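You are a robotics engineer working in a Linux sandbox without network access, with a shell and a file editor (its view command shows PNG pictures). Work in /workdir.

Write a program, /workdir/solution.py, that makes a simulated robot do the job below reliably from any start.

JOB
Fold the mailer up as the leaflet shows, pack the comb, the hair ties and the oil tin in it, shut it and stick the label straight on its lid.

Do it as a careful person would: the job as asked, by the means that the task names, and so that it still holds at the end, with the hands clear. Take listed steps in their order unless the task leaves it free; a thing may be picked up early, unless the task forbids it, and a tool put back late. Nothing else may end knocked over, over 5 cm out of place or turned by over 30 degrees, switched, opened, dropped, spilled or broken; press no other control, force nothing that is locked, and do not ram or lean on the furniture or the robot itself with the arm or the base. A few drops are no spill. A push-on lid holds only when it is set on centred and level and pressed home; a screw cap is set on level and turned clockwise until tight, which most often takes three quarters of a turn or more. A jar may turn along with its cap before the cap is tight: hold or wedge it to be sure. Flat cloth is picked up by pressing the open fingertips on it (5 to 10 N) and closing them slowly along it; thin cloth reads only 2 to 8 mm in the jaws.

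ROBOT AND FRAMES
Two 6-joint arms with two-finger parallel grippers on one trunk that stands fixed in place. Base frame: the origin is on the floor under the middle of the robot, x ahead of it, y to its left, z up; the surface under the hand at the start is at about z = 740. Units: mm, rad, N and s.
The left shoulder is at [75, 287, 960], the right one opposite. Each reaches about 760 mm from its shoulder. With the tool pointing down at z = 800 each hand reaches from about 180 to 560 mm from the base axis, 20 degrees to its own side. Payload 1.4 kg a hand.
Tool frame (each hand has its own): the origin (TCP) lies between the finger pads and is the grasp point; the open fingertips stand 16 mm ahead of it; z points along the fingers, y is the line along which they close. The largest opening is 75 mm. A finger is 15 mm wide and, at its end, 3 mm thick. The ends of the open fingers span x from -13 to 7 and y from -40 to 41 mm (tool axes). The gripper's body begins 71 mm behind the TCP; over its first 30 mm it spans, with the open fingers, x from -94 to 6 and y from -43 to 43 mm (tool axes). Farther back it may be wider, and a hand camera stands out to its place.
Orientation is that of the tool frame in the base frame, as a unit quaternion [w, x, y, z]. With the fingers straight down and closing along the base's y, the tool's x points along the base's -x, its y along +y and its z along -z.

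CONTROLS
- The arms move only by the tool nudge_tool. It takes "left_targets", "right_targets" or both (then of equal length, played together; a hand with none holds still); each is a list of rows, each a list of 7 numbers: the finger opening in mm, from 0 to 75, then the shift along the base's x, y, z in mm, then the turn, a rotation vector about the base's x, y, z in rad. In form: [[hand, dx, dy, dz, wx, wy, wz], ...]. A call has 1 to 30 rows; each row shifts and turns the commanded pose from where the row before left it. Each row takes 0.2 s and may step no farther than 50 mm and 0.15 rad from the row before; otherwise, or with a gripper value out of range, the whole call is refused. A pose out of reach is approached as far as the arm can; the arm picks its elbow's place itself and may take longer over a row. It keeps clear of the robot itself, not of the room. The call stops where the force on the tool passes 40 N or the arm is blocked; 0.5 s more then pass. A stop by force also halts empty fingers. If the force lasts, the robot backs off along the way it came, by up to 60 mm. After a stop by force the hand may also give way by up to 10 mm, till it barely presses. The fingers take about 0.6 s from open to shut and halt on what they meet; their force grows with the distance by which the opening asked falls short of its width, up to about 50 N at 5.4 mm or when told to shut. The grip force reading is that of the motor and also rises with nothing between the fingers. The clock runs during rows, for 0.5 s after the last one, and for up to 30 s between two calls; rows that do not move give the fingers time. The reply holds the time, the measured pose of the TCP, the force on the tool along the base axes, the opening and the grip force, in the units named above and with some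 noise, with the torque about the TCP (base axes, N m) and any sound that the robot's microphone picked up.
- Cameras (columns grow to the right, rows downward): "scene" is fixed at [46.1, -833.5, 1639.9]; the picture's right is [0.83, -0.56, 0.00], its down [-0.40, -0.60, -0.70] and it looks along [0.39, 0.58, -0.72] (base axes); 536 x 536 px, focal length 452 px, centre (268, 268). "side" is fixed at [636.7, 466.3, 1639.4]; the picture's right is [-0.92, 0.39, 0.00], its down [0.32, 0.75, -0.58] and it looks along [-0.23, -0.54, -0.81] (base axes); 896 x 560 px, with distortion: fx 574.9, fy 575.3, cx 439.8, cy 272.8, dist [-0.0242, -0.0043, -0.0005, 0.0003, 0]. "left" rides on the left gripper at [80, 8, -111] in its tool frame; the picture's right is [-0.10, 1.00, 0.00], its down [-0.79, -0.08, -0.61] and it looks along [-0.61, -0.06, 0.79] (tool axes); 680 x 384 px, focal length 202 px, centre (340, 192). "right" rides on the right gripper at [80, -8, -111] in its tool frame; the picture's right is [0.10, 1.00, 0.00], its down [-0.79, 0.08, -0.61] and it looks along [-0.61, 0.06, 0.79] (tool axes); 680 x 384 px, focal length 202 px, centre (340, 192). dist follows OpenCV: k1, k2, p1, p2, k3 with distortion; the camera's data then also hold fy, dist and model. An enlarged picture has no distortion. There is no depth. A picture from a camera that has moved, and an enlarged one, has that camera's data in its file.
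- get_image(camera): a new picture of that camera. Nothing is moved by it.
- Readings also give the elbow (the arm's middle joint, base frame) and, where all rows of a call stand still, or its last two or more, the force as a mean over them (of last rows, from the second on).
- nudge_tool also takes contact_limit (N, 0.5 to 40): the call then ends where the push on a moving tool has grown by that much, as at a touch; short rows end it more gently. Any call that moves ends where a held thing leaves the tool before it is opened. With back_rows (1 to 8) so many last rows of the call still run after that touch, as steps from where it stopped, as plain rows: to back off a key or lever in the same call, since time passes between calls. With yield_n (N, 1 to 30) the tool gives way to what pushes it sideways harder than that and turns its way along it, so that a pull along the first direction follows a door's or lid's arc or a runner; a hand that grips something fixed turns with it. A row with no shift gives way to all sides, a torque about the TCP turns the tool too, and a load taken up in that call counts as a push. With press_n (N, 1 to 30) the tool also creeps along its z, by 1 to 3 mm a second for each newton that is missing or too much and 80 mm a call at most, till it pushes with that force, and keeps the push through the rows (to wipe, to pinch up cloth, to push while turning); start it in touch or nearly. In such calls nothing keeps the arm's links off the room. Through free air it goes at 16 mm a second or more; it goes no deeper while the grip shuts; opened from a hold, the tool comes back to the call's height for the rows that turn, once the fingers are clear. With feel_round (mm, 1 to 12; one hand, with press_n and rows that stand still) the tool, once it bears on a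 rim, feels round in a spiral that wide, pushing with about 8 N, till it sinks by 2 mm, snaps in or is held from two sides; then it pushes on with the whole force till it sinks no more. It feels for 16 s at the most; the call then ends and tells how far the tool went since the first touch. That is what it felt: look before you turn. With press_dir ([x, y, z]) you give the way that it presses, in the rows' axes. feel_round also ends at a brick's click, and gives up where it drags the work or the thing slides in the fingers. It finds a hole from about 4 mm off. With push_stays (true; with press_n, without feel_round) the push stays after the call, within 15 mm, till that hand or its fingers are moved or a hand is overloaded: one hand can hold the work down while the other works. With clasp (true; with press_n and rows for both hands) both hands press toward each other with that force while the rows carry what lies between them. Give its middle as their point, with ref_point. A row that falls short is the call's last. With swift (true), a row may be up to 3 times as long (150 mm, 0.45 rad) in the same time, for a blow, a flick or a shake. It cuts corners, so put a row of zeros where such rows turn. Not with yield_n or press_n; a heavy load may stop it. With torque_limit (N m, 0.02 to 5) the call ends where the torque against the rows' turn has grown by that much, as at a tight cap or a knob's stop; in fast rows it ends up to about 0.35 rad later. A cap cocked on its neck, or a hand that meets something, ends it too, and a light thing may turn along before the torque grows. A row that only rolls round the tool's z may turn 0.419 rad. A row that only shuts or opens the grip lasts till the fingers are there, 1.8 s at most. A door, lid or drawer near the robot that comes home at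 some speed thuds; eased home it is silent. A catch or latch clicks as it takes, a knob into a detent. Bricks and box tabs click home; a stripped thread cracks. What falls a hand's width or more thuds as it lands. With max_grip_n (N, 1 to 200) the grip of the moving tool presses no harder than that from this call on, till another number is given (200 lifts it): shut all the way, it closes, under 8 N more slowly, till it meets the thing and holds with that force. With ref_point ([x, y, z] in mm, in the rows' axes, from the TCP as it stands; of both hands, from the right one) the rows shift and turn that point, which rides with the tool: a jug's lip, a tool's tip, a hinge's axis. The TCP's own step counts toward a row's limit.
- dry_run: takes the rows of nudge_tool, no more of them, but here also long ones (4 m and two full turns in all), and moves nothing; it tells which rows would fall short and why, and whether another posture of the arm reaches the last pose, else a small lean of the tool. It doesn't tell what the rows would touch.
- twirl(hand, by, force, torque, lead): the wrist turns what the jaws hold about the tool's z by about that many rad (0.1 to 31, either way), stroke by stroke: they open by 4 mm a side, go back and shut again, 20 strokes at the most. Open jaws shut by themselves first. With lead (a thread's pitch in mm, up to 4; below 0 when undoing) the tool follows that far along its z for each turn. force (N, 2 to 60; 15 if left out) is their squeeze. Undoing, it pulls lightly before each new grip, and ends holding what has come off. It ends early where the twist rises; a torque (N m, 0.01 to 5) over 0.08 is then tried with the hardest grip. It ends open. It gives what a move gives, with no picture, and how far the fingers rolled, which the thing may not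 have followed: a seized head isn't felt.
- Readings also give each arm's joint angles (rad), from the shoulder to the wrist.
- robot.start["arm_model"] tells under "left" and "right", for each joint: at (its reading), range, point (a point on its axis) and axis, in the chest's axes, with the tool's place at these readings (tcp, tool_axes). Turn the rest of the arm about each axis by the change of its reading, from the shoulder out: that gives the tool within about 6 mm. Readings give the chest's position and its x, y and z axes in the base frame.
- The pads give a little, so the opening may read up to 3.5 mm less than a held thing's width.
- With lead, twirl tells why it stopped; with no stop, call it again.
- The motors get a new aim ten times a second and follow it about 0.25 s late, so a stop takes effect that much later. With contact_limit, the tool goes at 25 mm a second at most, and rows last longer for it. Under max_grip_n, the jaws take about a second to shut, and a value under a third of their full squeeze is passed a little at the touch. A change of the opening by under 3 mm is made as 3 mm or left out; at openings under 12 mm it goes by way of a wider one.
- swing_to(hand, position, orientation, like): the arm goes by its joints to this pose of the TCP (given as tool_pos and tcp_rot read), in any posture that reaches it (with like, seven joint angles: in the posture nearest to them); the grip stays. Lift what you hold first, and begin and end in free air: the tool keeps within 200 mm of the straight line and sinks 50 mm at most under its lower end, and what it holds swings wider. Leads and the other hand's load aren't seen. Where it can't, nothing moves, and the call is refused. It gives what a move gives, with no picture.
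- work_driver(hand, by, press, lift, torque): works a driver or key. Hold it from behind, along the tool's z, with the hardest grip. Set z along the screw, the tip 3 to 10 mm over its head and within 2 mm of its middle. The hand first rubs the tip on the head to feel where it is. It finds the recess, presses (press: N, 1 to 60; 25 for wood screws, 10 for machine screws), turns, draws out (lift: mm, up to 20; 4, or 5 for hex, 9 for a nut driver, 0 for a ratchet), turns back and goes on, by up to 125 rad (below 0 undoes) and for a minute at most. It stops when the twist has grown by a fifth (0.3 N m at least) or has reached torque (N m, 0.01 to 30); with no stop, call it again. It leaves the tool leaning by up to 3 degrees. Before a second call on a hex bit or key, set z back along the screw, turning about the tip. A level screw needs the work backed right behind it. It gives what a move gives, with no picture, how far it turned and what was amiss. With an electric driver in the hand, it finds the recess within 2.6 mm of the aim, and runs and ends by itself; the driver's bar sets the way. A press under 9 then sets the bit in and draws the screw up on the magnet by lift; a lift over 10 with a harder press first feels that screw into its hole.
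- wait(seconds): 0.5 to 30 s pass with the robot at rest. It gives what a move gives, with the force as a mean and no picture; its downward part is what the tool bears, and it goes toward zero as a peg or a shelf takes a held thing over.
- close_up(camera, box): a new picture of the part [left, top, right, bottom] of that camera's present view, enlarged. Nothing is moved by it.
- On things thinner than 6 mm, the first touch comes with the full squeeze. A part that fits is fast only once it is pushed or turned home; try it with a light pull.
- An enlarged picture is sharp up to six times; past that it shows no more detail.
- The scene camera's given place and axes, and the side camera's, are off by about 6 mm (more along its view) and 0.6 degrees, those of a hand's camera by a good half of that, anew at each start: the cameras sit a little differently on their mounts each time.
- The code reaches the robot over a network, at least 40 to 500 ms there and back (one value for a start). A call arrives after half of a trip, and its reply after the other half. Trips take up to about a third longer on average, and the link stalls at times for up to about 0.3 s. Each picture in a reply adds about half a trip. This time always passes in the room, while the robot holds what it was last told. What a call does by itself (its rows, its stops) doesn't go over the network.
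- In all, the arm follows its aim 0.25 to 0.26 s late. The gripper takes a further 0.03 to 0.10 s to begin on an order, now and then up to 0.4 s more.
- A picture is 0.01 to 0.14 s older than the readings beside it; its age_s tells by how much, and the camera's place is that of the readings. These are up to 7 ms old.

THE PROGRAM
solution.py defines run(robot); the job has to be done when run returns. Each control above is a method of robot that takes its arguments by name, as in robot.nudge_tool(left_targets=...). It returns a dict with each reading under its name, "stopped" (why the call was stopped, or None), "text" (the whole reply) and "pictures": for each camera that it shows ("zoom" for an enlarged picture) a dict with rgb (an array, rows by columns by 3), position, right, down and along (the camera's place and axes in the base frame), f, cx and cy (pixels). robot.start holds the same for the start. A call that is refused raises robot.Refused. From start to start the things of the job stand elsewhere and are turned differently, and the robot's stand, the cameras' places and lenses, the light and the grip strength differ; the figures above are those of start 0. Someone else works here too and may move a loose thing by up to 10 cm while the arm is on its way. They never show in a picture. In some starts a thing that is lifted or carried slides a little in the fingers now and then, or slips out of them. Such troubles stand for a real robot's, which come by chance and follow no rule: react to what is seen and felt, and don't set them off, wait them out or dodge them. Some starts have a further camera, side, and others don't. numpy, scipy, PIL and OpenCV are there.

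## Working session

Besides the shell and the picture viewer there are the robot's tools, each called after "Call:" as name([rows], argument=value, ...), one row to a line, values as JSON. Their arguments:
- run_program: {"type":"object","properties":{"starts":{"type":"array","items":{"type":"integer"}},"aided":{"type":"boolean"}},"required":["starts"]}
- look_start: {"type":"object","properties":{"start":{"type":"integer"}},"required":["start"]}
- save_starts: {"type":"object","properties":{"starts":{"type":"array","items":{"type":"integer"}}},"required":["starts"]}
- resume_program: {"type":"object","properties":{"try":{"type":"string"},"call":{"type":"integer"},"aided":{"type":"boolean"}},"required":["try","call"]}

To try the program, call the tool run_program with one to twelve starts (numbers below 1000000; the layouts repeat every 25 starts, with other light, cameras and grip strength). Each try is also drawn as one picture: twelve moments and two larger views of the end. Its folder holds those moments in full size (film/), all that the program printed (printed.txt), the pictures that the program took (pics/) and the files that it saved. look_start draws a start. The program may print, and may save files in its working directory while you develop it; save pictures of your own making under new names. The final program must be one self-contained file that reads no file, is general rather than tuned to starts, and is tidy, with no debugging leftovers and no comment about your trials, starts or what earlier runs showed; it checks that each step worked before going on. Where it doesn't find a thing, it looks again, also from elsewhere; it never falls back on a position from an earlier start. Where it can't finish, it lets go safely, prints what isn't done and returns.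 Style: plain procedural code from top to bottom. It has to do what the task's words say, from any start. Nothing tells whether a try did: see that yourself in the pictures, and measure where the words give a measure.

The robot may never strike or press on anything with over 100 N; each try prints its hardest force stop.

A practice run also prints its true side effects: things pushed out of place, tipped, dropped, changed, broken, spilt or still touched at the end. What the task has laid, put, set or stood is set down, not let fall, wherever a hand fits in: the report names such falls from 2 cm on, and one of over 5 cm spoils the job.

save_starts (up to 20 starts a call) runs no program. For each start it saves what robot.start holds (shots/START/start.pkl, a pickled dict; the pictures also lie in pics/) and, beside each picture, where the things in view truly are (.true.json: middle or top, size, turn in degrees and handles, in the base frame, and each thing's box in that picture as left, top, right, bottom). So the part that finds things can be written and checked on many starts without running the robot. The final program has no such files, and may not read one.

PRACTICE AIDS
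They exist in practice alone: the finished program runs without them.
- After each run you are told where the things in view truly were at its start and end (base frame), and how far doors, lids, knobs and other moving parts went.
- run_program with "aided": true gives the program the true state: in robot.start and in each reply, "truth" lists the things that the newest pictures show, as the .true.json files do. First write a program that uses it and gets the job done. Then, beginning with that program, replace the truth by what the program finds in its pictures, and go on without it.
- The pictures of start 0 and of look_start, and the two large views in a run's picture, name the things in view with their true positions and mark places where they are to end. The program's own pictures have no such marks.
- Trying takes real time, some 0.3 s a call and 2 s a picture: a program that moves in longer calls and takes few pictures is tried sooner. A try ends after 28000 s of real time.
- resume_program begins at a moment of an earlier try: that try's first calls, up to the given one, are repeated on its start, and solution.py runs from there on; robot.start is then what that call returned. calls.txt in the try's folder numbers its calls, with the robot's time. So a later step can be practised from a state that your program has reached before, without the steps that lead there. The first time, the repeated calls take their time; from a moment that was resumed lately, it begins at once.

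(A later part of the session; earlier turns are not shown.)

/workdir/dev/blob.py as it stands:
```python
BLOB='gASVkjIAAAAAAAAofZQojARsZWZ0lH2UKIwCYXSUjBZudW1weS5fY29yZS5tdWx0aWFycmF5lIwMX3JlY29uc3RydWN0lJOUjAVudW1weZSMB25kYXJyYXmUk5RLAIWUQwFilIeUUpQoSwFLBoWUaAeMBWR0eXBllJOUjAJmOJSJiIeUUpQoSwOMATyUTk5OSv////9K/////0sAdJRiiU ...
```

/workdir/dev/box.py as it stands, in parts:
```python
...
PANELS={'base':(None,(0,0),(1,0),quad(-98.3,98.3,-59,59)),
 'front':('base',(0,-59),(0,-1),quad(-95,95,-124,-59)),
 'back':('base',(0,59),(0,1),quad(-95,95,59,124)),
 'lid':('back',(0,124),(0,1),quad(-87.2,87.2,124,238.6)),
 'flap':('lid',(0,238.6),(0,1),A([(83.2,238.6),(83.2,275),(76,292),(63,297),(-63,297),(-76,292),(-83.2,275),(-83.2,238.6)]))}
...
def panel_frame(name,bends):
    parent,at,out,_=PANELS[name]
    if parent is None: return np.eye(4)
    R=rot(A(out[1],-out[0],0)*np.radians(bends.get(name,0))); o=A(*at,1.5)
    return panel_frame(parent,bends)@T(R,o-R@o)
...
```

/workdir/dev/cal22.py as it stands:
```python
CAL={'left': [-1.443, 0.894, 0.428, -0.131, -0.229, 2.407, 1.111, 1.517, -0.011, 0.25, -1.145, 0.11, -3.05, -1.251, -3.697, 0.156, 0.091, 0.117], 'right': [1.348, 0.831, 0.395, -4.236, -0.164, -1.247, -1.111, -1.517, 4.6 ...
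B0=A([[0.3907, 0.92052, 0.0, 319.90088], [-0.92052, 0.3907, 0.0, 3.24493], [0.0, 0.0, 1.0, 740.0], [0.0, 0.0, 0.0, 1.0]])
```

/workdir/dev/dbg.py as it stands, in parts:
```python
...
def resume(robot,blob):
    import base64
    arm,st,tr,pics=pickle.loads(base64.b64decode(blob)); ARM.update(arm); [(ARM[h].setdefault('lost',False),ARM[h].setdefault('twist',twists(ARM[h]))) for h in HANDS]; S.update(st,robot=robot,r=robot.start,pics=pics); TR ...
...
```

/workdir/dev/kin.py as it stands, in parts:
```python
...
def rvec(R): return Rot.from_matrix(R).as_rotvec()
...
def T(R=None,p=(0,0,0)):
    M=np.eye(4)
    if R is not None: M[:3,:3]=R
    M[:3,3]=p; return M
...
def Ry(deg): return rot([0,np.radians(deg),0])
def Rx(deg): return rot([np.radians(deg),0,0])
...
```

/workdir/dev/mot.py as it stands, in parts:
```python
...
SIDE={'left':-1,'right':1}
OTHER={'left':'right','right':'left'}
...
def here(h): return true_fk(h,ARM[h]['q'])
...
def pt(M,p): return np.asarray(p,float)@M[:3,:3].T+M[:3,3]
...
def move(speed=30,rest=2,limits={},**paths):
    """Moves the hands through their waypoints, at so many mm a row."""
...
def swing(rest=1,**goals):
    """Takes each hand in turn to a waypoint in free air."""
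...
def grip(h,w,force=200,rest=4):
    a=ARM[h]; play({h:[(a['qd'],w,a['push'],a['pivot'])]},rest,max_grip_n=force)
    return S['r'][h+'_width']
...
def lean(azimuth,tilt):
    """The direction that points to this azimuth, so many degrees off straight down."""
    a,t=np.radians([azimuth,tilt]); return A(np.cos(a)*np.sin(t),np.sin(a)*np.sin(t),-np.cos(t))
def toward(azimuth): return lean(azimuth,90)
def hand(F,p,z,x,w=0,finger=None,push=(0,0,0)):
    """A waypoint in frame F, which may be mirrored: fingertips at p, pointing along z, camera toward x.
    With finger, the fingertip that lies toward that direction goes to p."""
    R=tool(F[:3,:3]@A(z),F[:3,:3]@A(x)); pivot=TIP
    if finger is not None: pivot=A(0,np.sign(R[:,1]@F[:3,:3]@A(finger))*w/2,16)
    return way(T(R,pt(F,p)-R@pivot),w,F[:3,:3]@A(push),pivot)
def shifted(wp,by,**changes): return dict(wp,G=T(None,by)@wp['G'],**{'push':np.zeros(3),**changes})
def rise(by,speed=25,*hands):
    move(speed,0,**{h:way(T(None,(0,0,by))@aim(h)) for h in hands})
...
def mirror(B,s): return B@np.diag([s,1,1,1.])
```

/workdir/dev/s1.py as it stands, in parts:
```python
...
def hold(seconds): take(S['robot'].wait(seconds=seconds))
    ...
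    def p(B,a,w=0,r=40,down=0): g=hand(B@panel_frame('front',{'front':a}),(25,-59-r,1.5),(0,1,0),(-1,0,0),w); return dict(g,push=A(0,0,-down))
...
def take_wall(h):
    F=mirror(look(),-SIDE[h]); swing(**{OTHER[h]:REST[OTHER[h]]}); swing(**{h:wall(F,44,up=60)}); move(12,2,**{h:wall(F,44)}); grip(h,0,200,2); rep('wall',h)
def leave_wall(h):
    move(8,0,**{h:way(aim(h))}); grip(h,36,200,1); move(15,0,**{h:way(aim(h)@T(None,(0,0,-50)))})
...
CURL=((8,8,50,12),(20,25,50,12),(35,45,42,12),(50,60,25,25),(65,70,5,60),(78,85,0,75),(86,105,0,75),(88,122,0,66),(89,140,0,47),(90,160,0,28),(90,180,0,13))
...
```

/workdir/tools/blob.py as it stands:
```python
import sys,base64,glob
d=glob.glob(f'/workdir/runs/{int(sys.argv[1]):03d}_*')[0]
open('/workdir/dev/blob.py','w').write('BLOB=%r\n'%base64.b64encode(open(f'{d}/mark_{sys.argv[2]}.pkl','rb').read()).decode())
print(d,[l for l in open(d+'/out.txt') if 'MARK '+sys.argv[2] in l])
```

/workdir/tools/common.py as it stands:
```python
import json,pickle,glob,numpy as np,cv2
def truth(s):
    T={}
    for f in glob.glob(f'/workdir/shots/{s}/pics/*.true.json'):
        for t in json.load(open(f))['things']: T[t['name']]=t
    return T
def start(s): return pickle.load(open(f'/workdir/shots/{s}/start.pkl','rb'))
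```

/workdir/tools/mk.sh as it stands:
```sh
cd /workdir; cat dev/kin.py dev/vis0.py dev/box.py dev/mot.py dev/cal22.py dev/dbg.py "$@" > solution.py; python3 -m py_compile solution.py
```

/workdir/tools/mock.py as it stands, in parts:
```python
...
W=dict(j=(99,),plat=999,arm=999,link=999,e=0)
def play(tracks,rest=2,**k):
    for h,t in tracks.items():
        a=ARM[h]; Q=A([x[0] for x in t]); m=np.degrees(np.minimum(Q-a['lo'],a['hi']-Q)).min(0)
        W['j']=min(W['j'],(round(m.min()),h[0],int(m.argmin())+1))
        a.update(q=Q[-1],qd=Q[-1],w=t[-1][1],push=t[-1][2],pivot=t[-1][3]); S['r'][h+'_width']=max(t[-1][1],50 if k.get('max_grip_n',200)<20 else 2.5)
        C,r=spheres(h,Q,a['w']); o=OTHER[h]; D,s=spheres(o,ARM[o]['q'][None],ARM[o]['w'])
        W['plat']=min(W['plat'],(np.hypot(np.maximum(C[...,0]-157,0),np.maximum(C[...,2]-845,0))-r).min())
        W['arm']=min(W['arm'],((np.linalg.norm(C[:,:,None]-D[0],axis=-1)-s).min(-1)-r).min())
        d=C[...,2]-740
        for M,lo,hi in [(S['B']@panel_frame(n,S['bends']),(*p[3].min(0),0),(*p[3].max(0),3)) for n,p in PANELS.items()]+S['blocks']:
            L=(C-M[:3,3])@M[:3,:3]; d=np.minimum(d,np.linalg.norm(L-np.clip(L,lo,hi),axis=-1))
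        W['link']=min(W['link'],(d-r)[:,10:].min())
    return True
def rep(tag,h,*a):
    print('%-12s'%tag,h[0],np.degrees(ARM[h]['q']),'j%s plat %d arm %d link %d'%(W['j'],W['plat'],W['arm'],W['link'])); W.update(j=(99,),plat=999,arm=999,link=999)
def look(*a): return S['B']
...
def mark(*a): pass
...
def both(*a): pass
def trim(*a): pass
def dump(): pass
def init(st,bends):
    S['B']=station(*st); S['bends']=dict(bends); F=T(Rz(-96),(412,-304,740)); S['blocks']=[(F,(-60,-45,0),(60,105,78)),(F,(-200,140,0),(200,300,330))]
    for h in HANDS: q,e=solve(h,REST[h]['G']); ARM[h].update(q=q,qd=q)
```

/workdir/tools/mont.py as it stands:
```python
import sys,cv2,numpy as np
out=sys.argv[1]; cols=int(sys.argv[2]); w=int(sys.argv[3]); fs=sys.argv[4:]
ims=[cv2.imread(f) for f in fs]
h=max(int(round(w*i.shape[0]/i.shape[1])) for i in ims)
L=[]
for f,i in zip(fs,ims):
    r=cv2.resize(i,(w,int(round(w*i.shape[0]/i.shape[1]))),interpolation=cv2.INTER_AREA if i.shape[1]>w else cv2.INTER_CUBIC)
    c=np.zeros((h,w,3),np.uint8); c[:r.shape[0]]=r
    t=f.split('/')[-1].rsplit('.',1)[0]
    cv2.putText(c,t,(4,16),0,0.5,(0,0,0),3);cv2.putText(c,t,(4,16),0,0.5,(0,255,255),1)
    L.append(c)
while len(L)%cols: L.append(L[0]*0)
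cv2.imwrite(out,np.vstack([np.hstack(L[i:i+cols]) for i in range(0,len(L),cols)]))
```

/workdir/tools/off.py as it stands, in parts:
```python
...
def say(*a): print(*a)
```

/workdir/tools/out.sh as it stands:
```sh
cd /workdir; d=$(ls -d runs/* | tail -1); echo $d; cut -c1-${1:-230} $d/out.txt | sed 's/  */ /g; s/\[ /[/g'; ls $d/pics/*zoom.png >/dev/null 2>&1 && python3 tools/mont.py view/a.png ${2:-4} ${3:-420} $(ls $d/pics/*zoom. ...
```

View /workdir/view/b.png

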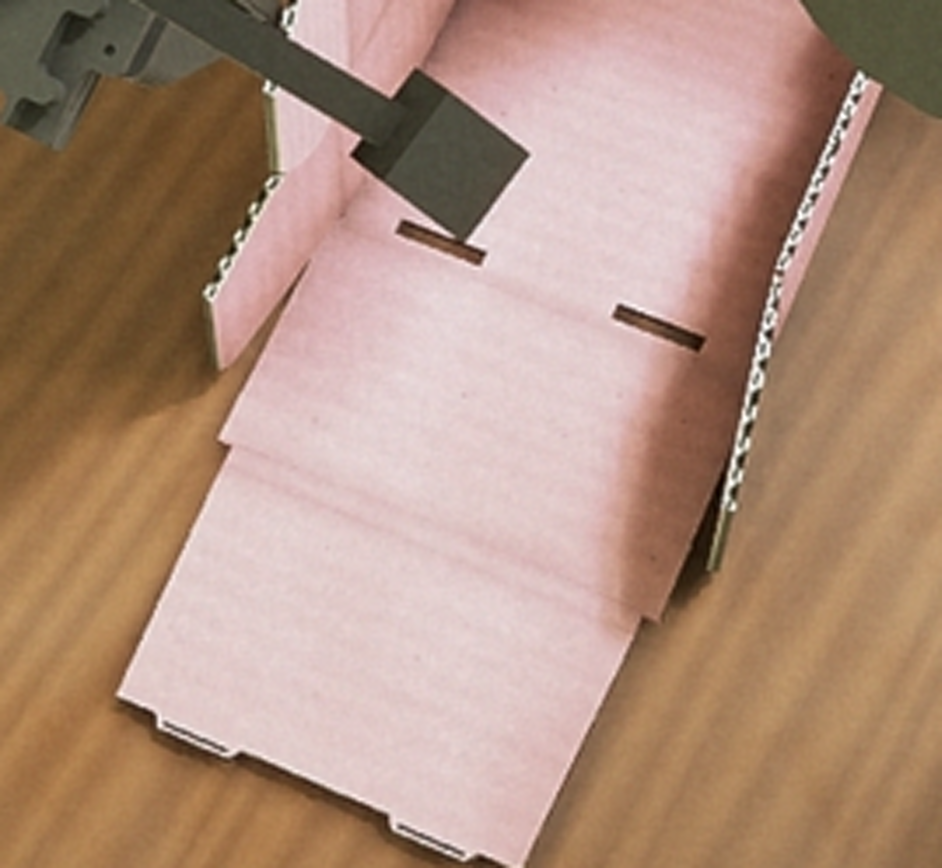

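```bash
cd /workdir
python3 tools/blob.py 51 F
cat > dev/e13.py <<'E'
def steps():
    h='right'; o='left'; F=mirror(look(),SIDE[h]); say([k for k in S['r'] if not k.startswith(('left','right'))])
    def top(z,f=0): return hand(F,(93,-10,z),Rx(15)@lean(180,35),toward(-90),0,push=(0,0,-f))
    def inner(x,z,f=0): return hand(F,(x,0,z),Rx(15)@lean(0,42),toward(-90),0,push=(f,0,0))
    swing(right=top(110)); swing(left=inner(0,110)); move(12,1,left=[inner(20,30),inner(45,20)]); rep('in',o)
    move(6,2,right=top(76)); trim(h); rep('over',h); move(3,2,right=top(69,2)); rep('on',h)
    for x in (65,78,84,88,91): move(4,2,left=inner(x,18,2)); rep('push %d'%x,o)
    for f in (5,9,14,20,26): move(3,2,right=top(68,f)); rep('press %d'%f,h)
    say(S['r']['text'][:1500])
    for x in (86,82,78): move(4,2,left=inner(x,18,0)); rep('back %d'%x,o)
    for f in (4,8,12): move(4,2,left=inner(89,18,f)); rep('again %d'%f,o)
    move(8,1,left=[inner(40,25),inner(0,110)]); rep('off',o); move(8,1,right=[top(70),top(110)]); rep('off',h)
    both(); mark('G')
def run(robot):
    resume(robot,BLOB); steps(); dump()
E
cat > tools/t14.py <<'E'
from mock import *
import mock
mock.shot=lambda *a:0
init((356,132,-85),{'front':87,'back':88,('back ear',1):88,('front ear',1):88,('outer',1):90,('top',1):66,('inner',1):66})
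S['r']['text']=''
exec(open('/workdir/dev/e13.py').read()); steps()
E
cat tools/off.py; cd tools; python3 t14.py
```

```text
/workdir/runs/051_start22 ['186/479 MARK F\n']
import sys; sys.path.insert(0,'/workdir/tools')
from common import *
for f in ('kin','vis0','box','mot','cal22'): exec(open(f'/workdir/dev/{f}.py').read())
np.set_printoptions(suppress=True,linewidth=200,precision=1)
class R_: start=start(22)
setup(R_)
for h in HANDS: ARM[h]['cal']=A(CAL[h])
def say(*a): print(*a)
['stopped', 'text', 'clock', 'chest position', 'chest axes', 'pictures', 'arm_model']
in           l [ 18.  31. 135. -18.  56.  33.] j(17, 'l', 4) plat 63 arm 58 link -28
over         r [ 35.  30. 113.   9.  68.  44.] j(62, 'r', 3) plat 87 arm 50 link 27
on           r [ 35.  31. 113.   8.  68.  44.] j(62, 'r', 3) plat 84 arm 49 link 26
push 65      l [ 21.  33. 134. -19.  58.  37.] j(40, 'l', 3) plat 65 arm 30 link -26
push 78      l [ 23.  33. 133. -20.  59.  39.] j(42, 'l', 3) plat 67 arm 19 link -24
push 84      l [ 24.  34. 132. -20.  59.  40.] j(43, 'l', 3) plat 68 arm 13 link -22
push 88      l [ 25.  34. 132. -20.  60.  40.] j(43, 'l', 3) plat 68 arm 10 link -21
push 91      l [ 25.  34. 131. -20.  60.  41.] j(44, 'l', 3) plat 69 arm 8 link -21
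press 5      r [ 35.  31. 113.   8.  68.  44.] j(62, 'r', 3) plat 83 arm 7 link 26
press 9      r [ 35.  31. 113.   8.  68.  44.] j(62, 'r', 3) plat 83 arm 7 link 26
press 14     r [ 35.  31. 113.   8.  68.  44.] j(62, 'r', 3) plat 83 arm 7 link 26
press 20     r [ 35.  31. 113.   8.  68.  44.] j(62, 'r', 3) plat 83 arm 7 link 26
press 26     r [ 35.  31. 113.   8.  68.  44.] j(62, 'r', 3) plat 83 arm 7 link 26

back 86      l [ 25.  34. 132. -20.  60.  40.] j(43, 'l', 3) plat 68 arm 9 link -22
back 82      l [ 24.  34. 132. -20.  59.  39.] j(43, 'l', 3) plat 68 arm 13 link -22
back 78      l [ 23.  33. 133. -20.  59.  39.] j(42, 'l', 3) plat 67 arm 16 link -23
again 4      l [ 25.  34. 132. -20.  60.  40.] j(43, 'l', 3) plat 68 arm 9 link -22
again 8      l [ 25.  34. 132. -20.  60.  40.] j(43, 'l', 3) plat 68 arm 9 link -21
again 12     l [ 25.  34. 132. -20.  60.  40.] j(43, 'l', 3) plat 68 arm 9 link -21
off          l [ 10.  12. 133.  10.  52.  24.] j(39, 'l', 3) plat 64 arm 14 link -28
off          r [ 35.  26. 110.  16.  68.  43.] j(62, 'r', 3) plat 83 arm 83 link 26
```

```bash
cd /workdir/tools; python3 - <<'E'
s=open('mock.py').read()
s=s.replace("""        d=C[...,2]-740
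        for M,lo,hi in [(S['B']@panel_frame(n,S['bends']),(*p[3].min(0),0),(*p[3].max(0),3)) for n,p in PANELS.items()]+S['blocks']:
            L=(C-M[:3,3])@M[:3,:3]; d=np.minimum(d,np.linalg.norm(L-np.clip(L,lo,hi),axis=-1))
        W['link']=min(W['link'],(d-r)[:,10:].min())
""","""        for n,(M,lo,hi) in [(n,(S['B']@panel_frame(n,S['bends']),(*p[3].min(0),0),(*p[3].max(0),3))) for n,p in PANELS.items()]+[('block',b) for b in S['blocks']]+[('table',(np.eye(4),(-999,-999,0),(1999,999,740)))]:
            L=(C-M[:3,3])@M[:3,:3]; d=(np.linalg.norm(L-np.clip(L,lo,hi),axis=-1)-r)[:,10:].min(0)
            if d.min()<W['link']: W['link']=d.min(); W['what']='%s/%s'%(PART[d.argmin()],n)
""")
s=s.replace("def play(","PART=['body']*3+['stalk']*2+['cam']+['motor']*2+['link']*7\ndef play(")
s=s.replace("link %d'%(W['j'],W['plat'],W['arm'],W['link'])","link %d %s'%(W['j'],W['plat'],W['arm'],W['link'],W.get('what'))")
open('mock.py','w').write(s)
E
python3 t14.py | head -8; sed -i 's/Rx(15)@lean(0,42)/Rx(28)@lean(0,40)/; s/hand(F,(x,0,z),Rx/hand(F,(x,5,z),Rx/' ../dev/e13.py; python3 t14.py | head -8
```

```text
['stopped', 'text', 'clock', 'chest position', 'chest axes', 'pictures', 'arm_model']
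in           l [ 18.  31. 135. -18.  56.  33.] j(17, 'l', 4) plat 63 arm 58 link -28 motor/flap
over         r [ 35.  30. 113.   9.  68.  44.] j(62, 'r', 3) plat 87 arm 50 link 27 body/('wing', 1)
on           r [ 35.  31. 113.   8.  68.  44.] j(62, 'r', 3) plat 84 arm 49 link 26 body/('wing', 1)
push 65      l [ 21.  33. 134. -19.  58.  37.] j(40, 'l', 3) plat 65 arm 30 link -26 motor/lid
push 78      l [ 23.  33. 133. -20.  59.  39.] j(42, 'l', 3) plat 67 arm 19 link -24 motor/lid
push 84      l [ 24.  34. 132. -20.  59.  40.] j(43, 'l', 3) plat 68 arm 13 link -22 motor/flap
push 88      l [ 25.  34. 132. -20.  60.  40.] j(43, 'l', 3) plat 68 arm 10 link -21 motor/flap
['stopped', 'text', 'clock', 'chest position', 'chest axes', 'pictures', 'arm_model']
in           l [ 20.  30. 144. -36.  63.  40.] j(18, 'r', 4) plat 50 arm 57 link 5 motor/flap
over         r [ 35.  30. 113.   9.  68.  44.] j(62, 'r', 3) plat 87 arm 51 link 27 body/('wing', 1)
on           r [ 35.  31. 113.   8.  68.  44.] j(62, 'r', 3) plat 84 arm 49 link 26 body/('wing', 1)
push 65      l [ 23.  32. 142. -37.  66.  43.] j(31, 'l', 3) plat 53 arm 30 link 8 motor/flap
push 78      l [ 26.  32. 141. -37.  67.  45.] j(33, 'l', 3) plat 54 arm 18 link 10 motor/flap
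push 84      l [ 27.  33. 140. -37.  68.  46.] j(34, 'l', 3) plat 55 arm 13 link 11 motor/flap
push 88      l [ 27.  33. 140. -37.  68.  46.] j(35, 'l', 3) plat 56 arm 10 link 12 motor/flap
```

```bash
cd /workdir; cat > dev/e13.py <<'E'
def steps():
    h='right'; o='left'; F=mirror(look(),SIDE[h]); say([k for k in S['r'] if not k.startswith(('left','right'))])
    def top(z,f=0): return hand(F,(93,-10,z),Rx(15)@lean(180,35),toward(-90),0,push=(0,0,-f))
    def inner(b,f=0,out=0):
        M=panel_frame(('inner',1),{('outer',1):90,('top',1):b/2,('inner',1):b/2})
        return hand(F,pt(M,(216,5,-2.5-out)),Rx(28)@lean(0,40),toward(-90),0,push=M[:3,2]*f)
    swing(right=top(110)); swing(left=shifted(inner(115),(0,0,70))); move(12,1,left=[inner(115)]); rep('in',o)
    move(6,2,right=top(76)); trim(h); rep('over',h); move(3,2,right=top(69,2)); rep('on',h)
    for b in (135,150,165,172,178,183): move(4,2,left=inner(b,2)); rep('push %d'%b,o)
    for f in (5,9,14,20,26): move(3,2,right=top(68,f)); rep('press %d'%f,h)
    say(S['r']['text'][:1500])
    for b in (176,172,168): move(4,2,left=inner(b,0)); rep('back %d'%b,o)
    for f in (4,8,12): move(4,2,left=inner(181,f)); rep('again %d'%f,o)
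    move(8,1,left=[inner(150),inner(115),shifted(inner(115),(0,0,70))]); rep('off',o); move(8,1,right=[top(70),top(110)]); rep('off',h)
    both(); mark('G')
def run(robot):
    resume(robot,BLOB); steps(); dump()
E
cd tools; python3 t14.py | head -9; cd ..; tools/mk.sh dev/blob.py dev/s1.py dev/e13.py
```

```text
['stopped', 'text', 'clock', 'chest position', 'chest axes', 'pictures', 'arm_model']
in           l [ 21.  21. 144. -26.  64.  41.] j(18, 'r', 4) plat 54 arm 35 link 8 motor/flap
over         r [ 35.  30. 113.   9.  68.  44.] j(62, 'r', 3) plat 87 arm 38 link 27 body/('wing', 1)
on           r [ 35.  31. 113.   8.  68.  44.] j(62, 'r', 3) plat 84 arm 36 link 26 body/('wing', 1)
push 135     l [ 22.  25. 143. -31.  65.  42.] j(31, 'l', 3) plat 54 arm 33 link 8 motor/flap
push 150     l [ 24.  28. 143. -33.  66.  43.] j(32, 'l', 3) plat 54 arm 28 link 9 motor/flap
push 165     l [ 25.  30. 141. -35.  67.  44.] j(33, 'l', 3) plat 54 arm 19 link 10 motor/flap
push 172     l [ 26.  31. 141. -36.  67.  45.] j(34, 'l', 3) plat 55 arm 14 link 11 motor/flap
push 178     l [ 27.  32. 140. -36.  68.  46.] j(34, 'l', 3) plat 56 arm 10 link 11 motor/flap
```

Call:
resume_program(try="051_start22", call=186, aided=true)

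```text
start 22: the program ran to its end; ended at 531 s after 26 calls; force stops 0; side effects: none; picture: runs/052_start22/film.png
truly, at the start (base frame, mm): mailer middle [313.0, -4.0, 741.0], turned -68.0 degrees; comb middle [619.0, 320.0, 748.0], turned 14.0 degrees; mailer inside top [317.0, -2.0, 743.0], turned -68.0 degrees; hair ties middle [435.0, 397.0, 748.0], turned 43.0 degrees; oil tin middle [360.0, 240.0, 749.0], turned -49.0 degrees; label middle [412.0, -304.0, 815.0], turned -96.0 degrees; mailer front wall middle [228.0, -37.0, 741.0], turned to 0.0 degrees (shut 90.0, open 0.0); mailer left inner wall middle [239.0, 184.0, 741.0], turned to 0.0 degrees (shut 90.0, open 0.0); mailer left back ear middle [352.0, 142.0, 741.0], turned to 0.0 degrees (shut 90.0, open 0.0); mailer left wall top middle [252.0, 152.0, 741.0], turned to 0.0 degrees (shut 90.0, open 0.0); mailer right front ear middle [274.0, -149.0, 741.0], turned to -0.0 degrees (shut 90.0, open 0.0); mailer left outer wall middle [265.0, 118.0, 741.0], turned to -0.0 degrees (shut 90.0, open 0.0); mailer left front ear middle [185.0, 76.0, 741.0], turned to -0.0 degrees (shut 90.0, open 0.0); mailer right outer wall middle [362.0, -125.0, 741.0], turned to -0.0 degrees (shut 90.0, open 0.0); mailer left lid wing middle [442.0, 167.0, 741.0], turned to 0.0 degrees (shut 90.0, open 0.0); mailer back wall middle [399.0, 30.0, 741.0], turned to -0.0 degrees (shut 90.0, open 0.0)
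truly, at the end (base frame, mm): mailer middle [356.0, 129.0, 741.0], turned -88.0 degrees; comb middle [494.0, 479.0, 748.0], turned 19.0 degrees; mailer inside top [360.0, 129.0, 743.0], turned -88.0 degrees; hair ties middle [332.0, 512.0, 748.0], turned 29.0 degrees; oil tin middle [222.0, 462.0, 749.0], turned -8.0 degrees; label middle [412.0, -304.0, 815.0], turned -96.0 degrees; mailer right inner wall middle [361.0, 18.0, 812.0], turned to 66.1 degrees (shut 90.0, open 0.0); mailer right wall top middle [362.0, -11.0, 795.0], turned to 38.2 degrees (shut 90.0, open 0.0); mailer lid middle [426.0, 132.0, 864.0], turned to -1.4 degrees (shut 90.0, open 0.0); mailer right lid wing middle [430.0, 21.0, 864.0], turned to 0.4 degrees (shut 90.0, open 0.0); mailer right front ear middle [326.0, 31.0, 774.0], turned to 85.5 degrees (shut 90.0, open 0.0); mailer right outer wall middle [361.0, 10.0, 767.0], turned to 50.2 degrees (shut 90.0, open 0.0); mailer right back ear middle [395.0, 35.0, 775.0], turned to 87.4 degrees (shut 90.0, open 0.0); mailer tuck flap middle [434.0, 132.0, 949.0], turned to 0.0 degrees (shut 90.0, open 0.0); mailer front wall middle [296.0, 127.0, 774.0], turned to 87.0 degrees (shut 90.0, open 0.0); mailer back wall middle [418.0, 132.0, 774.0], turned to 85.8 degrees (shut 90.0, open 0.0)
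truly, parts that move: mailer front wall turns from 90 (shut) to 0 (open) degrees: 0 at the start, 0 to 89 on the way, 87 at the end; mailer left inner wall turns from 90 (shut) to 0 (open) degrees: 0 at the start, 0 to 0.4 on the way, 0.4 at the end; mailer left back ear turns from 90 (shut) to 0 (open) degrees: 0 at the start, -9.6 to 0 on the way, -9.5 at the end; mailer left wall top turns from 90 (shut) to 0 (open) degrees: 0 at the start, 0 to 0.6 on the way, 0.6 at the end; mailer right front ear turns from 90 (shut) to 0 (open) degrees: -0 at the start, -0 to 90.1 on the way, 85.5 at the end; mailer left outer wall turns from 90 (shut) to 0 (open) degrees: -0 at the start, -0 to 6.2 on the way, 0.6 at the end; mailer left front ear turns from 90 (shut) to 0 (open) degrees: -0 at the start, -9.9 to -0 on the way, -9.8 at the end; mailer right outer wall turns from 90 (shut) to 0 (open) degrees: -0 at the start, -0 to 90.4 on the way, 50.2 at the end
```

```bash
cd /workdir; tools/out.sh 260 4 420
```

```text
runs/052_start22
186/479 ['stopped', 'text', 'clock', 'chest position', 'chest axes', '1.88 times; it has an f, cx and cy of its own', 'truth', 'pictures', 'arm_model']
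189/492 in l [49 4 54] e [0 -1 0] F [-1 1 2] w 0.0 44 o [2 2 1] B [0 -1 1] bw=83 fw=86 rbe=87 rfe=88 riw=66 row=51 rwt=38
190/494 over r [93 -10 76] e [0 0 0] F [1 -1 2] w 0.0 38 o [1 0 0] B [0 -1 1] bw=82 fw=86 rbe=87 rfe=88 riw=72 row=50 rwt=41
191/496 on r [92 -11 71] e [-1 -1 2] F [1 -1 4] w 0.0 38 o [1 0 0] B [0 -1 1] bw=82 fw=86 rbe=89 rfe=88 riw=76 row=49 rwt=43
192/498 push 135 l [58 3 38] e [2 -2 -2] F [-1 -1 2] w 0.0 44 o [-1 0 2] B [0 -1 1] bw=82 fw=86 lfe=-10 rbe=90 rfe=88 riw=76 row=50 rwt=43
193/500 push 150 l [68 2 31] e [3 -3 0] F [-1 -2 2] w 0.0 44 o [-2 0 2] B [0 -1 1] bw=82 fw=86 rbe=90 rfe=88 riw=76 row=50 rwt=43
194/502 push 165 l [81 5 28] e [6 0 4] F [-2 -2 2] w 0.0 44 o [-2 1 2] B [-1 2 -1] bw=82 fw=86 rbe=90 rfe=88 riw=76 row=50 rwt=43
195/504 push 172 l [87 5 27] e [6 0 5] F [-1 -2 3] w 0.0 43 o [-2 1 2] B [-1 2 -1] bw=82 fw=86 rbe=90 rfe=88 riw=76 row=50 rwt=43
196/505 push 178 l [93 5 27] e [7 0 6] F [-3 -2 2] w 0.0 44 o [-2 1 1] B [-1 2 -1] bw=82 fw=86 rbe=90 rfe=88 riw=76 row=50 rwt=43
197/507 push 183 l [95 4 27] e [5 -1 6] F [-4 -1 3] w 0.0 44 o [-2 1 2] B [-1 2 -1] bw=83 fw=86 rbe=89 rfe=88 riw=76 row=49 rwt=43
198/508 press 5 r [92 -8 70] e [-1 2 2] F [2 -1 9] w 0.0 39 o [5 0 6] B [-1 2 -1] bw=83 fw=86 rbe=88 rfe=88 riw=76 row=49 rwt=43
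199/509 press 9 r [93 -9 69] e [0 1 1] F [3 1 12] w 0.0 39 o [6 0 7] B [-1 3 -1] bw=83 fw=86 rbe=88 rfe=88 riw=76 row=49 rwt=43
200/511 press 14 r [94 -9 68] e [1 1 0] F [3 -2 18] w 0.0 38 o [5 0 6] B [-1 3 -1] bw=83 fw=86 rbe=88 rfe=88 riw=76 row=49 rwt=43
201/512 press 20 r [96 -12 63] e [3 -2 -5] F [4 -1 25] w 0.0 38 o [5 0 6] B [-1 3 -1] bw=83 fw=86 rbe=88 rfe=88 riw=76 row=49 rwt=43
202/514 press 26 r [98 -13 59] e [5 -3 -9] F [1 0 28] w 0.0 38 o [5 0 6] B [-1 3 -1] bw=84 fw=86 lid=-2.3 rbe=88 rfe=88 riw=76 row=49 rwt=43
202/514 clock: 513.7
left_tool_pos: [359.2, 41.5, 777.1]
left_tcp_rot: [0.188, -0.075, 0.907, -0.37]
left_ft_force: [-5.1, 2.9, 2.8]
left_mean force: [-5.11, 3.49, 3.54]
left_torque: [0.14, -0.32, 0.25]
left_width: 0.0
left_finger_force: 43.2
left_joint angles: [0.471, 0.553, 0.0, 2.436, -0.625, 1.168, 0.805]
left_elbow: [202.2, 227.9, 1184.8]
right_tool_pos: [351.0, 17.9, 807.6]
right_tcp_rot: [0.06, 0.022, 0.956, 0.287]
right_ft_force: [-0.2, -1.4, 27.8]
right_mean force: [-0.72, -2.47, 27.08]
right_torque: [0.21, -0.03, -0.02]
right_width: 0.0
right_finger_force: 38.2
right_joint angles: [0.62, 0.569, 0.0, 1.963, 0.14, 1.192, 0.757]
right_elbow: [191.9, -205.8, 1182.1]
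right joints allow a turn about the tool's z of: [1.396, -2.967]
chest position: [-0.4, -0.2, 960.0]
chest axes: [[1.0, 0.0, 0.0005], [0.0, 1.0, 0.0001], [-0.0005, -0.0001, 1.0]]
203/515 back 176 l [85 4 23] e [1 -1 2] F [1 0 -1] w 0.0 44 o [1 -2 -9] B [-1 3 -1] bw=84 fw=86 rbe=97 rfe=88 riw=76 row=53 rwt=42
204/516 back 172 l [82 3 22] e [1 -2 0] F [1 0 -2] w 0.0 44 o [1 -2 -10] B [-1 3 -1] bw=85 fw=86 rbe=98 rfe=89 riw=77 row=53 rwt=42
205/518 back 168 l [79 4 24] e [1 -1 0] F [1 0 -2] w 0.0 44 o [1 -2 -10] B [-1 3 -1] bw=85 fw=86 rbe=98 rfe=90 riw=78 row=53 rwt=42
206/520 again 4 l [90 2 25] e [2 -3 4] F [-7 -4 4] w 0.0 44 o [1 -2 -10] B [-1 3 -1] bw=85 fw=87 rbe=96 rfe=88 riw=79 row=53 rwt=40
207/521 again 8 l [93 2 25] e [5 -3 5] F [-9 -2 3] w 0.0 44 o [2 -3 -9] B [-1 3 -1] bw=85 fw=87 rbe=93 rfe=85 riw=80 row=52 rwt=40
208/522 again 12 l [95 2 25] e [7 -3 5] F [-10 -2 0] w 0.0 44 o [2 -3 -9] B [-1 3 -1] bw=86 fw=87 rbe=91 rfe=84 riw=80 row=52 rwt=40
209/527 off l [50 5 125] e [1 0 1] F [1 -1 -2] w 0.0 44 o [2 -3 -9] B [-1 3 -1] bw=86 fw=87 rbe=92 rfe=86 riw=80 row=52 rwt=40
210/530 off r [93 -10 111] e [0 1 1] F [0 -1 -2] w 0.0 39 o [1 1 1] B [0 2 -2] bw=86 fw=87 rbe=87 rfe=86 riw=66 row=50 rwt=38
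212/530 MARK G
```

```bash
cd /workdir
python3 tools/blob.py 51 Lr
cat > dev/e13.py <<'E'
def steps():
    h='right'; o=OTHER[h]; F=mirror(S['B'],SIDE[h]); R=Rx(20)
    def f(a,b,t,w):
        bends={('outer',1):a,('top',1):b/2,('inner',1):b/2}; M=panel_frame(('inner',1),bends)
        return hand(F,pt(M,(218,-20,-2)),R@lean(180,t),R@toward(-90),w,(-1,0,1),M[:3,2]*min(2.5,b/50))
    leave_wall(o); rep('left wall',h); look()
    def lid(x,y): return hand(F,(x,y,135),lean(0,25),toward(-90))
    swing(**{o:lid(-116,125)}); rep('behind',o)
    for y in (70,55): move(8,1,**{o:lid(-116,y)}); rep('lid %d'%y,o)
    mark('M')
    for k in CURL[8:10]: move(6,1,**{h:f(*k)}); rep('curl %d %d'%k[:2],h)
    F=mirror(look(),SIDE[h])
    def roll(t,down=4):
        g=hand(F,(94,-20,20),R@lean(0,0),R@toward(-90),0,push=(0,0,-down)); C=F@T(None,(99.8,0,66.5))
        return dict(g,G=C@T(Ry(-t))@np.linalg.inv(C)@g['G'])
    move(3,3,dict(max_grip_n=6),**{h:roll(0,0)}); rep('light',h)
    for t in (5,10,15,20,25): move(3,2,dict(max_grip_n=6),**{h:roll(t)}); rep('roll %d'%t,h); say(np.degrees(rvec(here(h)[:3,:3]@roll(0)['G'][:3,:3].T)))
    move(3,2,dict(max_grip_n=6),**{h:roll(10)}); rep('roll back',h)
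    grip(h,40,200,2); rep('open',h); rise(90,15,h); rep('off',h); hold(8); rep('later',h)
    both(); mark('G')
def run(robot):
    resume(robot,BLOB); steps(); dump()
E
cat > tools/t14.py <<'E'
from mock import *
import mock
mock.shot=lambda *a:0
init((356,132,-90),{'front':87,'back':80,('back ear',1):88,('front ear',1):88,('outer',1):90,('top',1):66,('inner',1):66})
S['r']['text']=''
take_wall('left'); swing(right=hand(S['B'],(93,-20,46),Rx(20)@lean(0,0),toward(-90),65))
exec(open('/workdir/dev/e13.py').read()); steps()
E
cd tools; python3 t14.py | head -29; cd ..; tools/mk.sh dev/blob.py dev/s1.py dev/e13.py
```

```text
/workdir/runs/051_start22 ['162/440 MARK Lr\n']
wall         l [ 22.   8. 142.  21.  70. -71.] j(21, 'l', 4) plat 86 arm 363 link 49 cam/('front ear', -1)
left wall    r [ 52.  39.  92.  39. 105.  53.] j(19, 'r', 4) plat 44 arm 38 link 49 cam/('front ear', -1)
behind       l [-1. 48. 61. 73. 65. -6.] j(15, 'l', 4) plat 122 arm 47 link 69 motor/flap
lid 70       l [-2. 34. 84. 63. 65. -6.] j(17, 'l', 4) plat 212 arm 136 link 41 body/('wing', -1)
lid 55       l [-2. 31. 89. 61. 65. -6.] j(26, 'l', 4) plat 200 arm 130 link 37 body/('wing', -1)
curl 89 140  r [ 52.  42.  90.  39. 106.  54.] j(49, 'r', 4) plat 39 arm 119 link 55 body/('top', 1)
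curl 90 160  r [ 52.  43.  92.  36. 105.  53.] j(50, 'r', 4) plat 36 arm 120 link 43 body/('top', 1)
light        r [ 52.  42.  94.  35. 105.  53.] j(52, 'r', 4) plat 35 arm 123 link 39 body/('top', 1)
roll 5       r [ 52.  45.  89.  41. 108.  53.] j(47, 'r', 4) plat 35 arm 117 link 38 body/('top', 1)
[-5. -0.  0.]
roll 10      r [ 53.  48.  83.  48. 111.  54.] j(40, 'r', 4) plat 35 arm 106 link 38 body/('inner', 1)
[-10.  -0.   0.]
roll 15      r [ 54.  52.  77.  55. 114.  54.] j(33, 'r', 4) plat 35 arm 96 link 38 body/('inner', 1)
[-15.  -0.   0.]
roll 20      r [ 55.  56.  71.  62. 117.  55.] j(26, 'r', 4) plat 35 arm 88 link 37 body/('inner', 1)
[-20.  -0.   0.]
roll 25      r [ 56.  60.  63.  69. 120.  57.] j(19, 'r', 4) plat 35 arm 78 link 37 body/('inner', 1)
[-25.  -0.   0.]
roll back    r [ 53.  48.  83.  48. 111.  54.] j(21, 'r', 4) plat 35 arm 81 link 37 body/('inner', 1)
open         r [ 53.  48.  83.  48. 111.  54.] j(40, 'r', 4) plat 35 arm 106 link 38 body/('inner', 1)
off          r [ 53.  41.  75.  64. 111.  53.] j(24, 'r', 4) plat 39 arm 105 link 53 body/('top', 1)
later        r [ 53.  41.  75.  64. 111.  53.] j(99,) plat 999 arm 999 link 999 body/('top', 1)
```

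Call:
resume_program(try="051_start22", call=162, aided=true)

```text
start 22: the program ran to its end; ended at 489 s after 21 calls; force stops 0; side effects: kit box right side is still touched; kit box right inner is still touched; kit box left dust is still touched; picture: runs/053_start22/film.png
truly, at the start (base frame, mm): mailer middle [313.0, -4.0, 741.0], turned -68.0 degrees; comb middle [619.0, 320.0, 748.0], turned 14.0 degrees; mailer inside top [317.0, -2.0, 743.0], turned -68.0 degrees; hair ties middle [435.0, 397.0, 748.0], turned 43.0 degrees; oil tin middle [360.0, 240.0, 749.0], turned -49.0 degrees; label middle [412.0, -304.0, 815.0], turned -96.0 degrees; mailer front wall middle [228.0, -37.0, 741.0], turned to 0.0 degrees (shut 90.0, open 0.0); mailer left inner wall middle [239.0, 184.0, 741.0], turned to 0.0 degrees (shut 90.0, open 0.0); mailer left back ear middle [352.0, 142.0, 741.0], turned to 0.0 degrees (shut 90.0, open 0.0); mailer left wall top middle [252.0, 152.0, 741.0], turned to 0.0 degrees (shut 90.0, open 0.0); mailer right front ear middle [274.0, -149.0, 741.0], turned to -0.0 degrees (shut 90.0, open 0.0); mailer left outer wall middle [265.0, 118.0, 741.0], turned to -0.0 degrees (shut 90.0, open 0.0); mailer left front ear middle [185.0, 76.0, 741.0], turned to -0.0 degrees (shut 90.0, open 0.0); mailer right outer wall middle [362.0, -125.0, 741.0], turned to -0.0 degrees (shut 90.0, open 0.0); mailer left lid wing middle [442.0, 167.0, 741.0], turned to 0.0 degrees (shut 90.0, open 0.0); mailer back wall middle [399.0, 30.0, 741.0], turned to -0.0 degrees (shut 90.0, open 0.0)
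truly, at the end (base frame, mm): mailer middle [352.0, 95.0, 808.0], turned -87.0 degrees; comb middle [494.0, 479.0, 748.0], turned 19.0 degrees; mailer inside top [356.0, 96.0, 809.0], turned -87.0 degrees; hair ties middle [332.0, 512.0, 748.0], turned 29.0 degrees; oil tin middle [222.0, 462.0, 749.0], turned -8.0 degrees; label middle [412.0, -304.0, 815.0], turned -96.0 degrees; mailer right front ear middle [326.0, 14.0, 870.0], turned to 89.3 degrees (shut 90.0, open 0.0); mailer left lid wing middle [414.0, 239.0, 885.0], turned to 9.6 degrees (shut 90.0, open 0.0); mailer right inner wall middle [360.0, 33.0, 871.0], turned to 99.8 degrees (shut 90.0, open 0.0); mailer right outer wall middle [360.0, 10.0, 868.0], turned to 87.7 degrees (shut 90.0, open 0.0); mailer right wall top middle [364.0, 22.0, 900.0], turned to 51.1 degrees (shut 90.0, open 0.0); mailer right back ear middle [393.0, 15.0, 862.0], turned to 89.4 degrees (shut 90.0, open 0.0); mailer front wall middle [295.0, 104.0, 845.0], turned to 86.8 degrees (shut 90.0, open 0.0); mailer left back ear middle [412.0, 221.0, 794.0], turned to -9.5 degrees (shut 90.0, open 0.0); mailer back wall middle [414.0, 106.0, 832.0], turned to 88.9 degrees (shut 90.0, open 0.0); mailer lid middle [423.0, 133.0, 917.0], turned to 1.6 degrees (shut 90.0, open 0.0)
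truly, parts that move: mailer front wall turns from 90 (shut) to 0 (open) degrees: 0 at the start, 0 to 89 on the way, 86.8 at the end; mailer left inner wall turns from 90 (shut) to 0 (open) degrees: 0 at the start, 0 to 0.4 on the way, 0.4 at the end; mailer left back ear turns from 90 (shut) to 0 (open) degrees: 0 at the start, -9.6 to 0 on the way, -9.5 at the end; mailer left wall top turns from 90 (shut) to 0 (open) degrees: 0 at the start, 0 to 0.6 on the way, 0.6 at the end; mailer right front ear turns from 90 (shut) to 0 (open) degrees: -0 at the start, -0 to 90.1 on the way, 89.3 at the end; mailer left outer wall turns from 90 (shut) to 0 (open) degrees: -0 at the start, -0 to 6.2 on the way, 0.6 at the end; mailer left front ear turns from 90 (shut) to 0 (open) degrees: -0 at the start, -9.9 to -0 on the way, -9.9 at the end; mailer right outer wall turns from 90 (shut) to 0 (open) degrees: -0 at the start, -0 to 90.4 on the way, 87.7 at the end
```

```bash
cd /workdir; tools/out.sh 260 4 420
```

```text
runs/053_start22
165/444 left wall r [93 -20 45] e [8 0 -4] F [0 0 4] w 65.5 0 o [2 5 1] B [2 0 0] bw=78 fw=88 lfe=-10 low=0.6 rbe=93 rfe=90 riw=70 row=90 rwt=60
167/453 behind l [-117 127 130] e [1 2 -5] F [-1 -2 0] w 0.0 44 o [8 0 -6] B [0 0 0] bw=79 fw=88 lbe=-10 llw=9 rbe=92 rfe=90 riw=70 row=89 rwt=61
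168/456 lid 70 l [-118 72 134] e [0 2 -1] F [0 4 0] w 0.0 44 o [8 0 -6] B [0 -1 0] fw=88 lbe=-10 llw=10 rbe=89 rfe=89 riw=70 row=89 rwt=61
169/457 lid 55 l [-117 58 134] e [1 3 -1] F [0 3 -1] w 0.0 44 o [8 0 -6] B [0 -1 1] bw=90 fw=88 lbe=-10 llw=10 rbe=90 rfe=89 riw=70 row=89 rwt=62
169/457 MARK M
170/458 curl 89 140 r [92 -22 28] e [12 -2 -7] F [0 1 2] w 46.6 1 o [1 3 -1] B [11 -1 1] bw=89 fw=87 lbe=-10 llw=9 rbe=89 rfe=89 riw=78 row=87 rwt=66
171/460 curl 90 160 r [98 -20 20] e [15 0 -4] F [-1 0 3] w 29.2 2 o [1 3 -1] B [8 -1 1] bw=89 fw=87 lbe=-10 llw=10 rbe=89 rfe=89 riw=90 row=89 rwt=72
172/463 light r [95 -22 18] e [1 -2 -2] F [-2 1 -1] w 9.2 3 o [1 3 -1] B [-2 0 0] bw=89 fw=87 lbe=-10 llw=10 rbe=90 rfe=90 riw=111 row=90 rwt=69
173/464 roll 5 r [95 -23 16] e [-3 -3 -4] F [2 -3 4] w 9.9 7 o [1 3 -1] B [-2 0 0] bw=89 fw=87 lbe=-10 llw=10 rbe=90 rfe=90 riw=111 row=90 rwt=69
173/464 [-4.2 0.9 -0.3]
174/466 roll 10 r [89 -20 16] e [-13 0 -4] F [4 -1 4] w 11.9 7 o [0 5 -1] B [-10 4 0] fw=87 lbe=-10 llw=10 lid=2.3 rbe=90 rfe=90 riw=113 row=90 rwt=66
174/466 [-6.6 0.7 -0.5]
175/468 roll 15 r [91 -20 16] e [-16 0 -5] F [5 -3 4] w 15.8 10 o [0 5 -1] B [-10 4 0] fw=87 lbe=-10 llw=10 rbe=90 rfe=90 riw=112 row=90 rwt=67
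175/468 [-11.3 0.7 -0.6]
176/470 roll 20 r [93 -19 16] e [-18 1 -5] F [4 -2 4] w 20.0 10 o [0 6 -1] B [-10 4 0] fw=87 lbe=-10 llw=10 rbe=90 rfe=90 riw=112 row=90 rwt=68
176/470 [-15.5 0.5 -0.7]
177/472 roll 25 r [94 -20 16] e [-20 0 -6] F [4 -3 4] w 24.1 9 o [0 6 -1] B [-10 4 0] fw=87 lbe=-10 llw=10 rbe=90 rfe=90 riw=112 row=90 rwt=68
177/472 [-19.8 0.4 -0.8]
178/476 roll back r [99 -21 13] e [-3 -1 -7] F [-3 2 1] w 15.5 4 o [0 5 -1] B [-1 1 0] bw=89 fw=87 lbe=-10 llw=10 rbe=90 rfe=90 riw=111 row=90 rwt=69
179/477 open r [102 -24 10] e [0 -4 -10] F [-2 1 -1] w 39.6 0 o [0 5 -1] B [11 -1 1] bw=89 fw=87 lbe=-10 llw=9 rbe=89 rfe=89 riw=101 row=89 rwt=59
180/479 off r [103 -24 107] e [1 -4 -3] F [0 -1 -2] w 39.8 1 o [-1 5 -1] B [28 -7 3] bw=89 fw=87 lbe=-10 llw=10 rbe=89 rfe=89 riw=100 row=88 rwt=51
181/488 later r [104 -23 108] e [2 -3 -1] F [0 0 -3] w 39.8 1 o [-1 5 -1] B [29 -7 3] bw=89 fw=87 lbe=-10 llw=10 rbe=89 rfe=89 riw=100 row=88 rwt=51
183/488 MARK G
```

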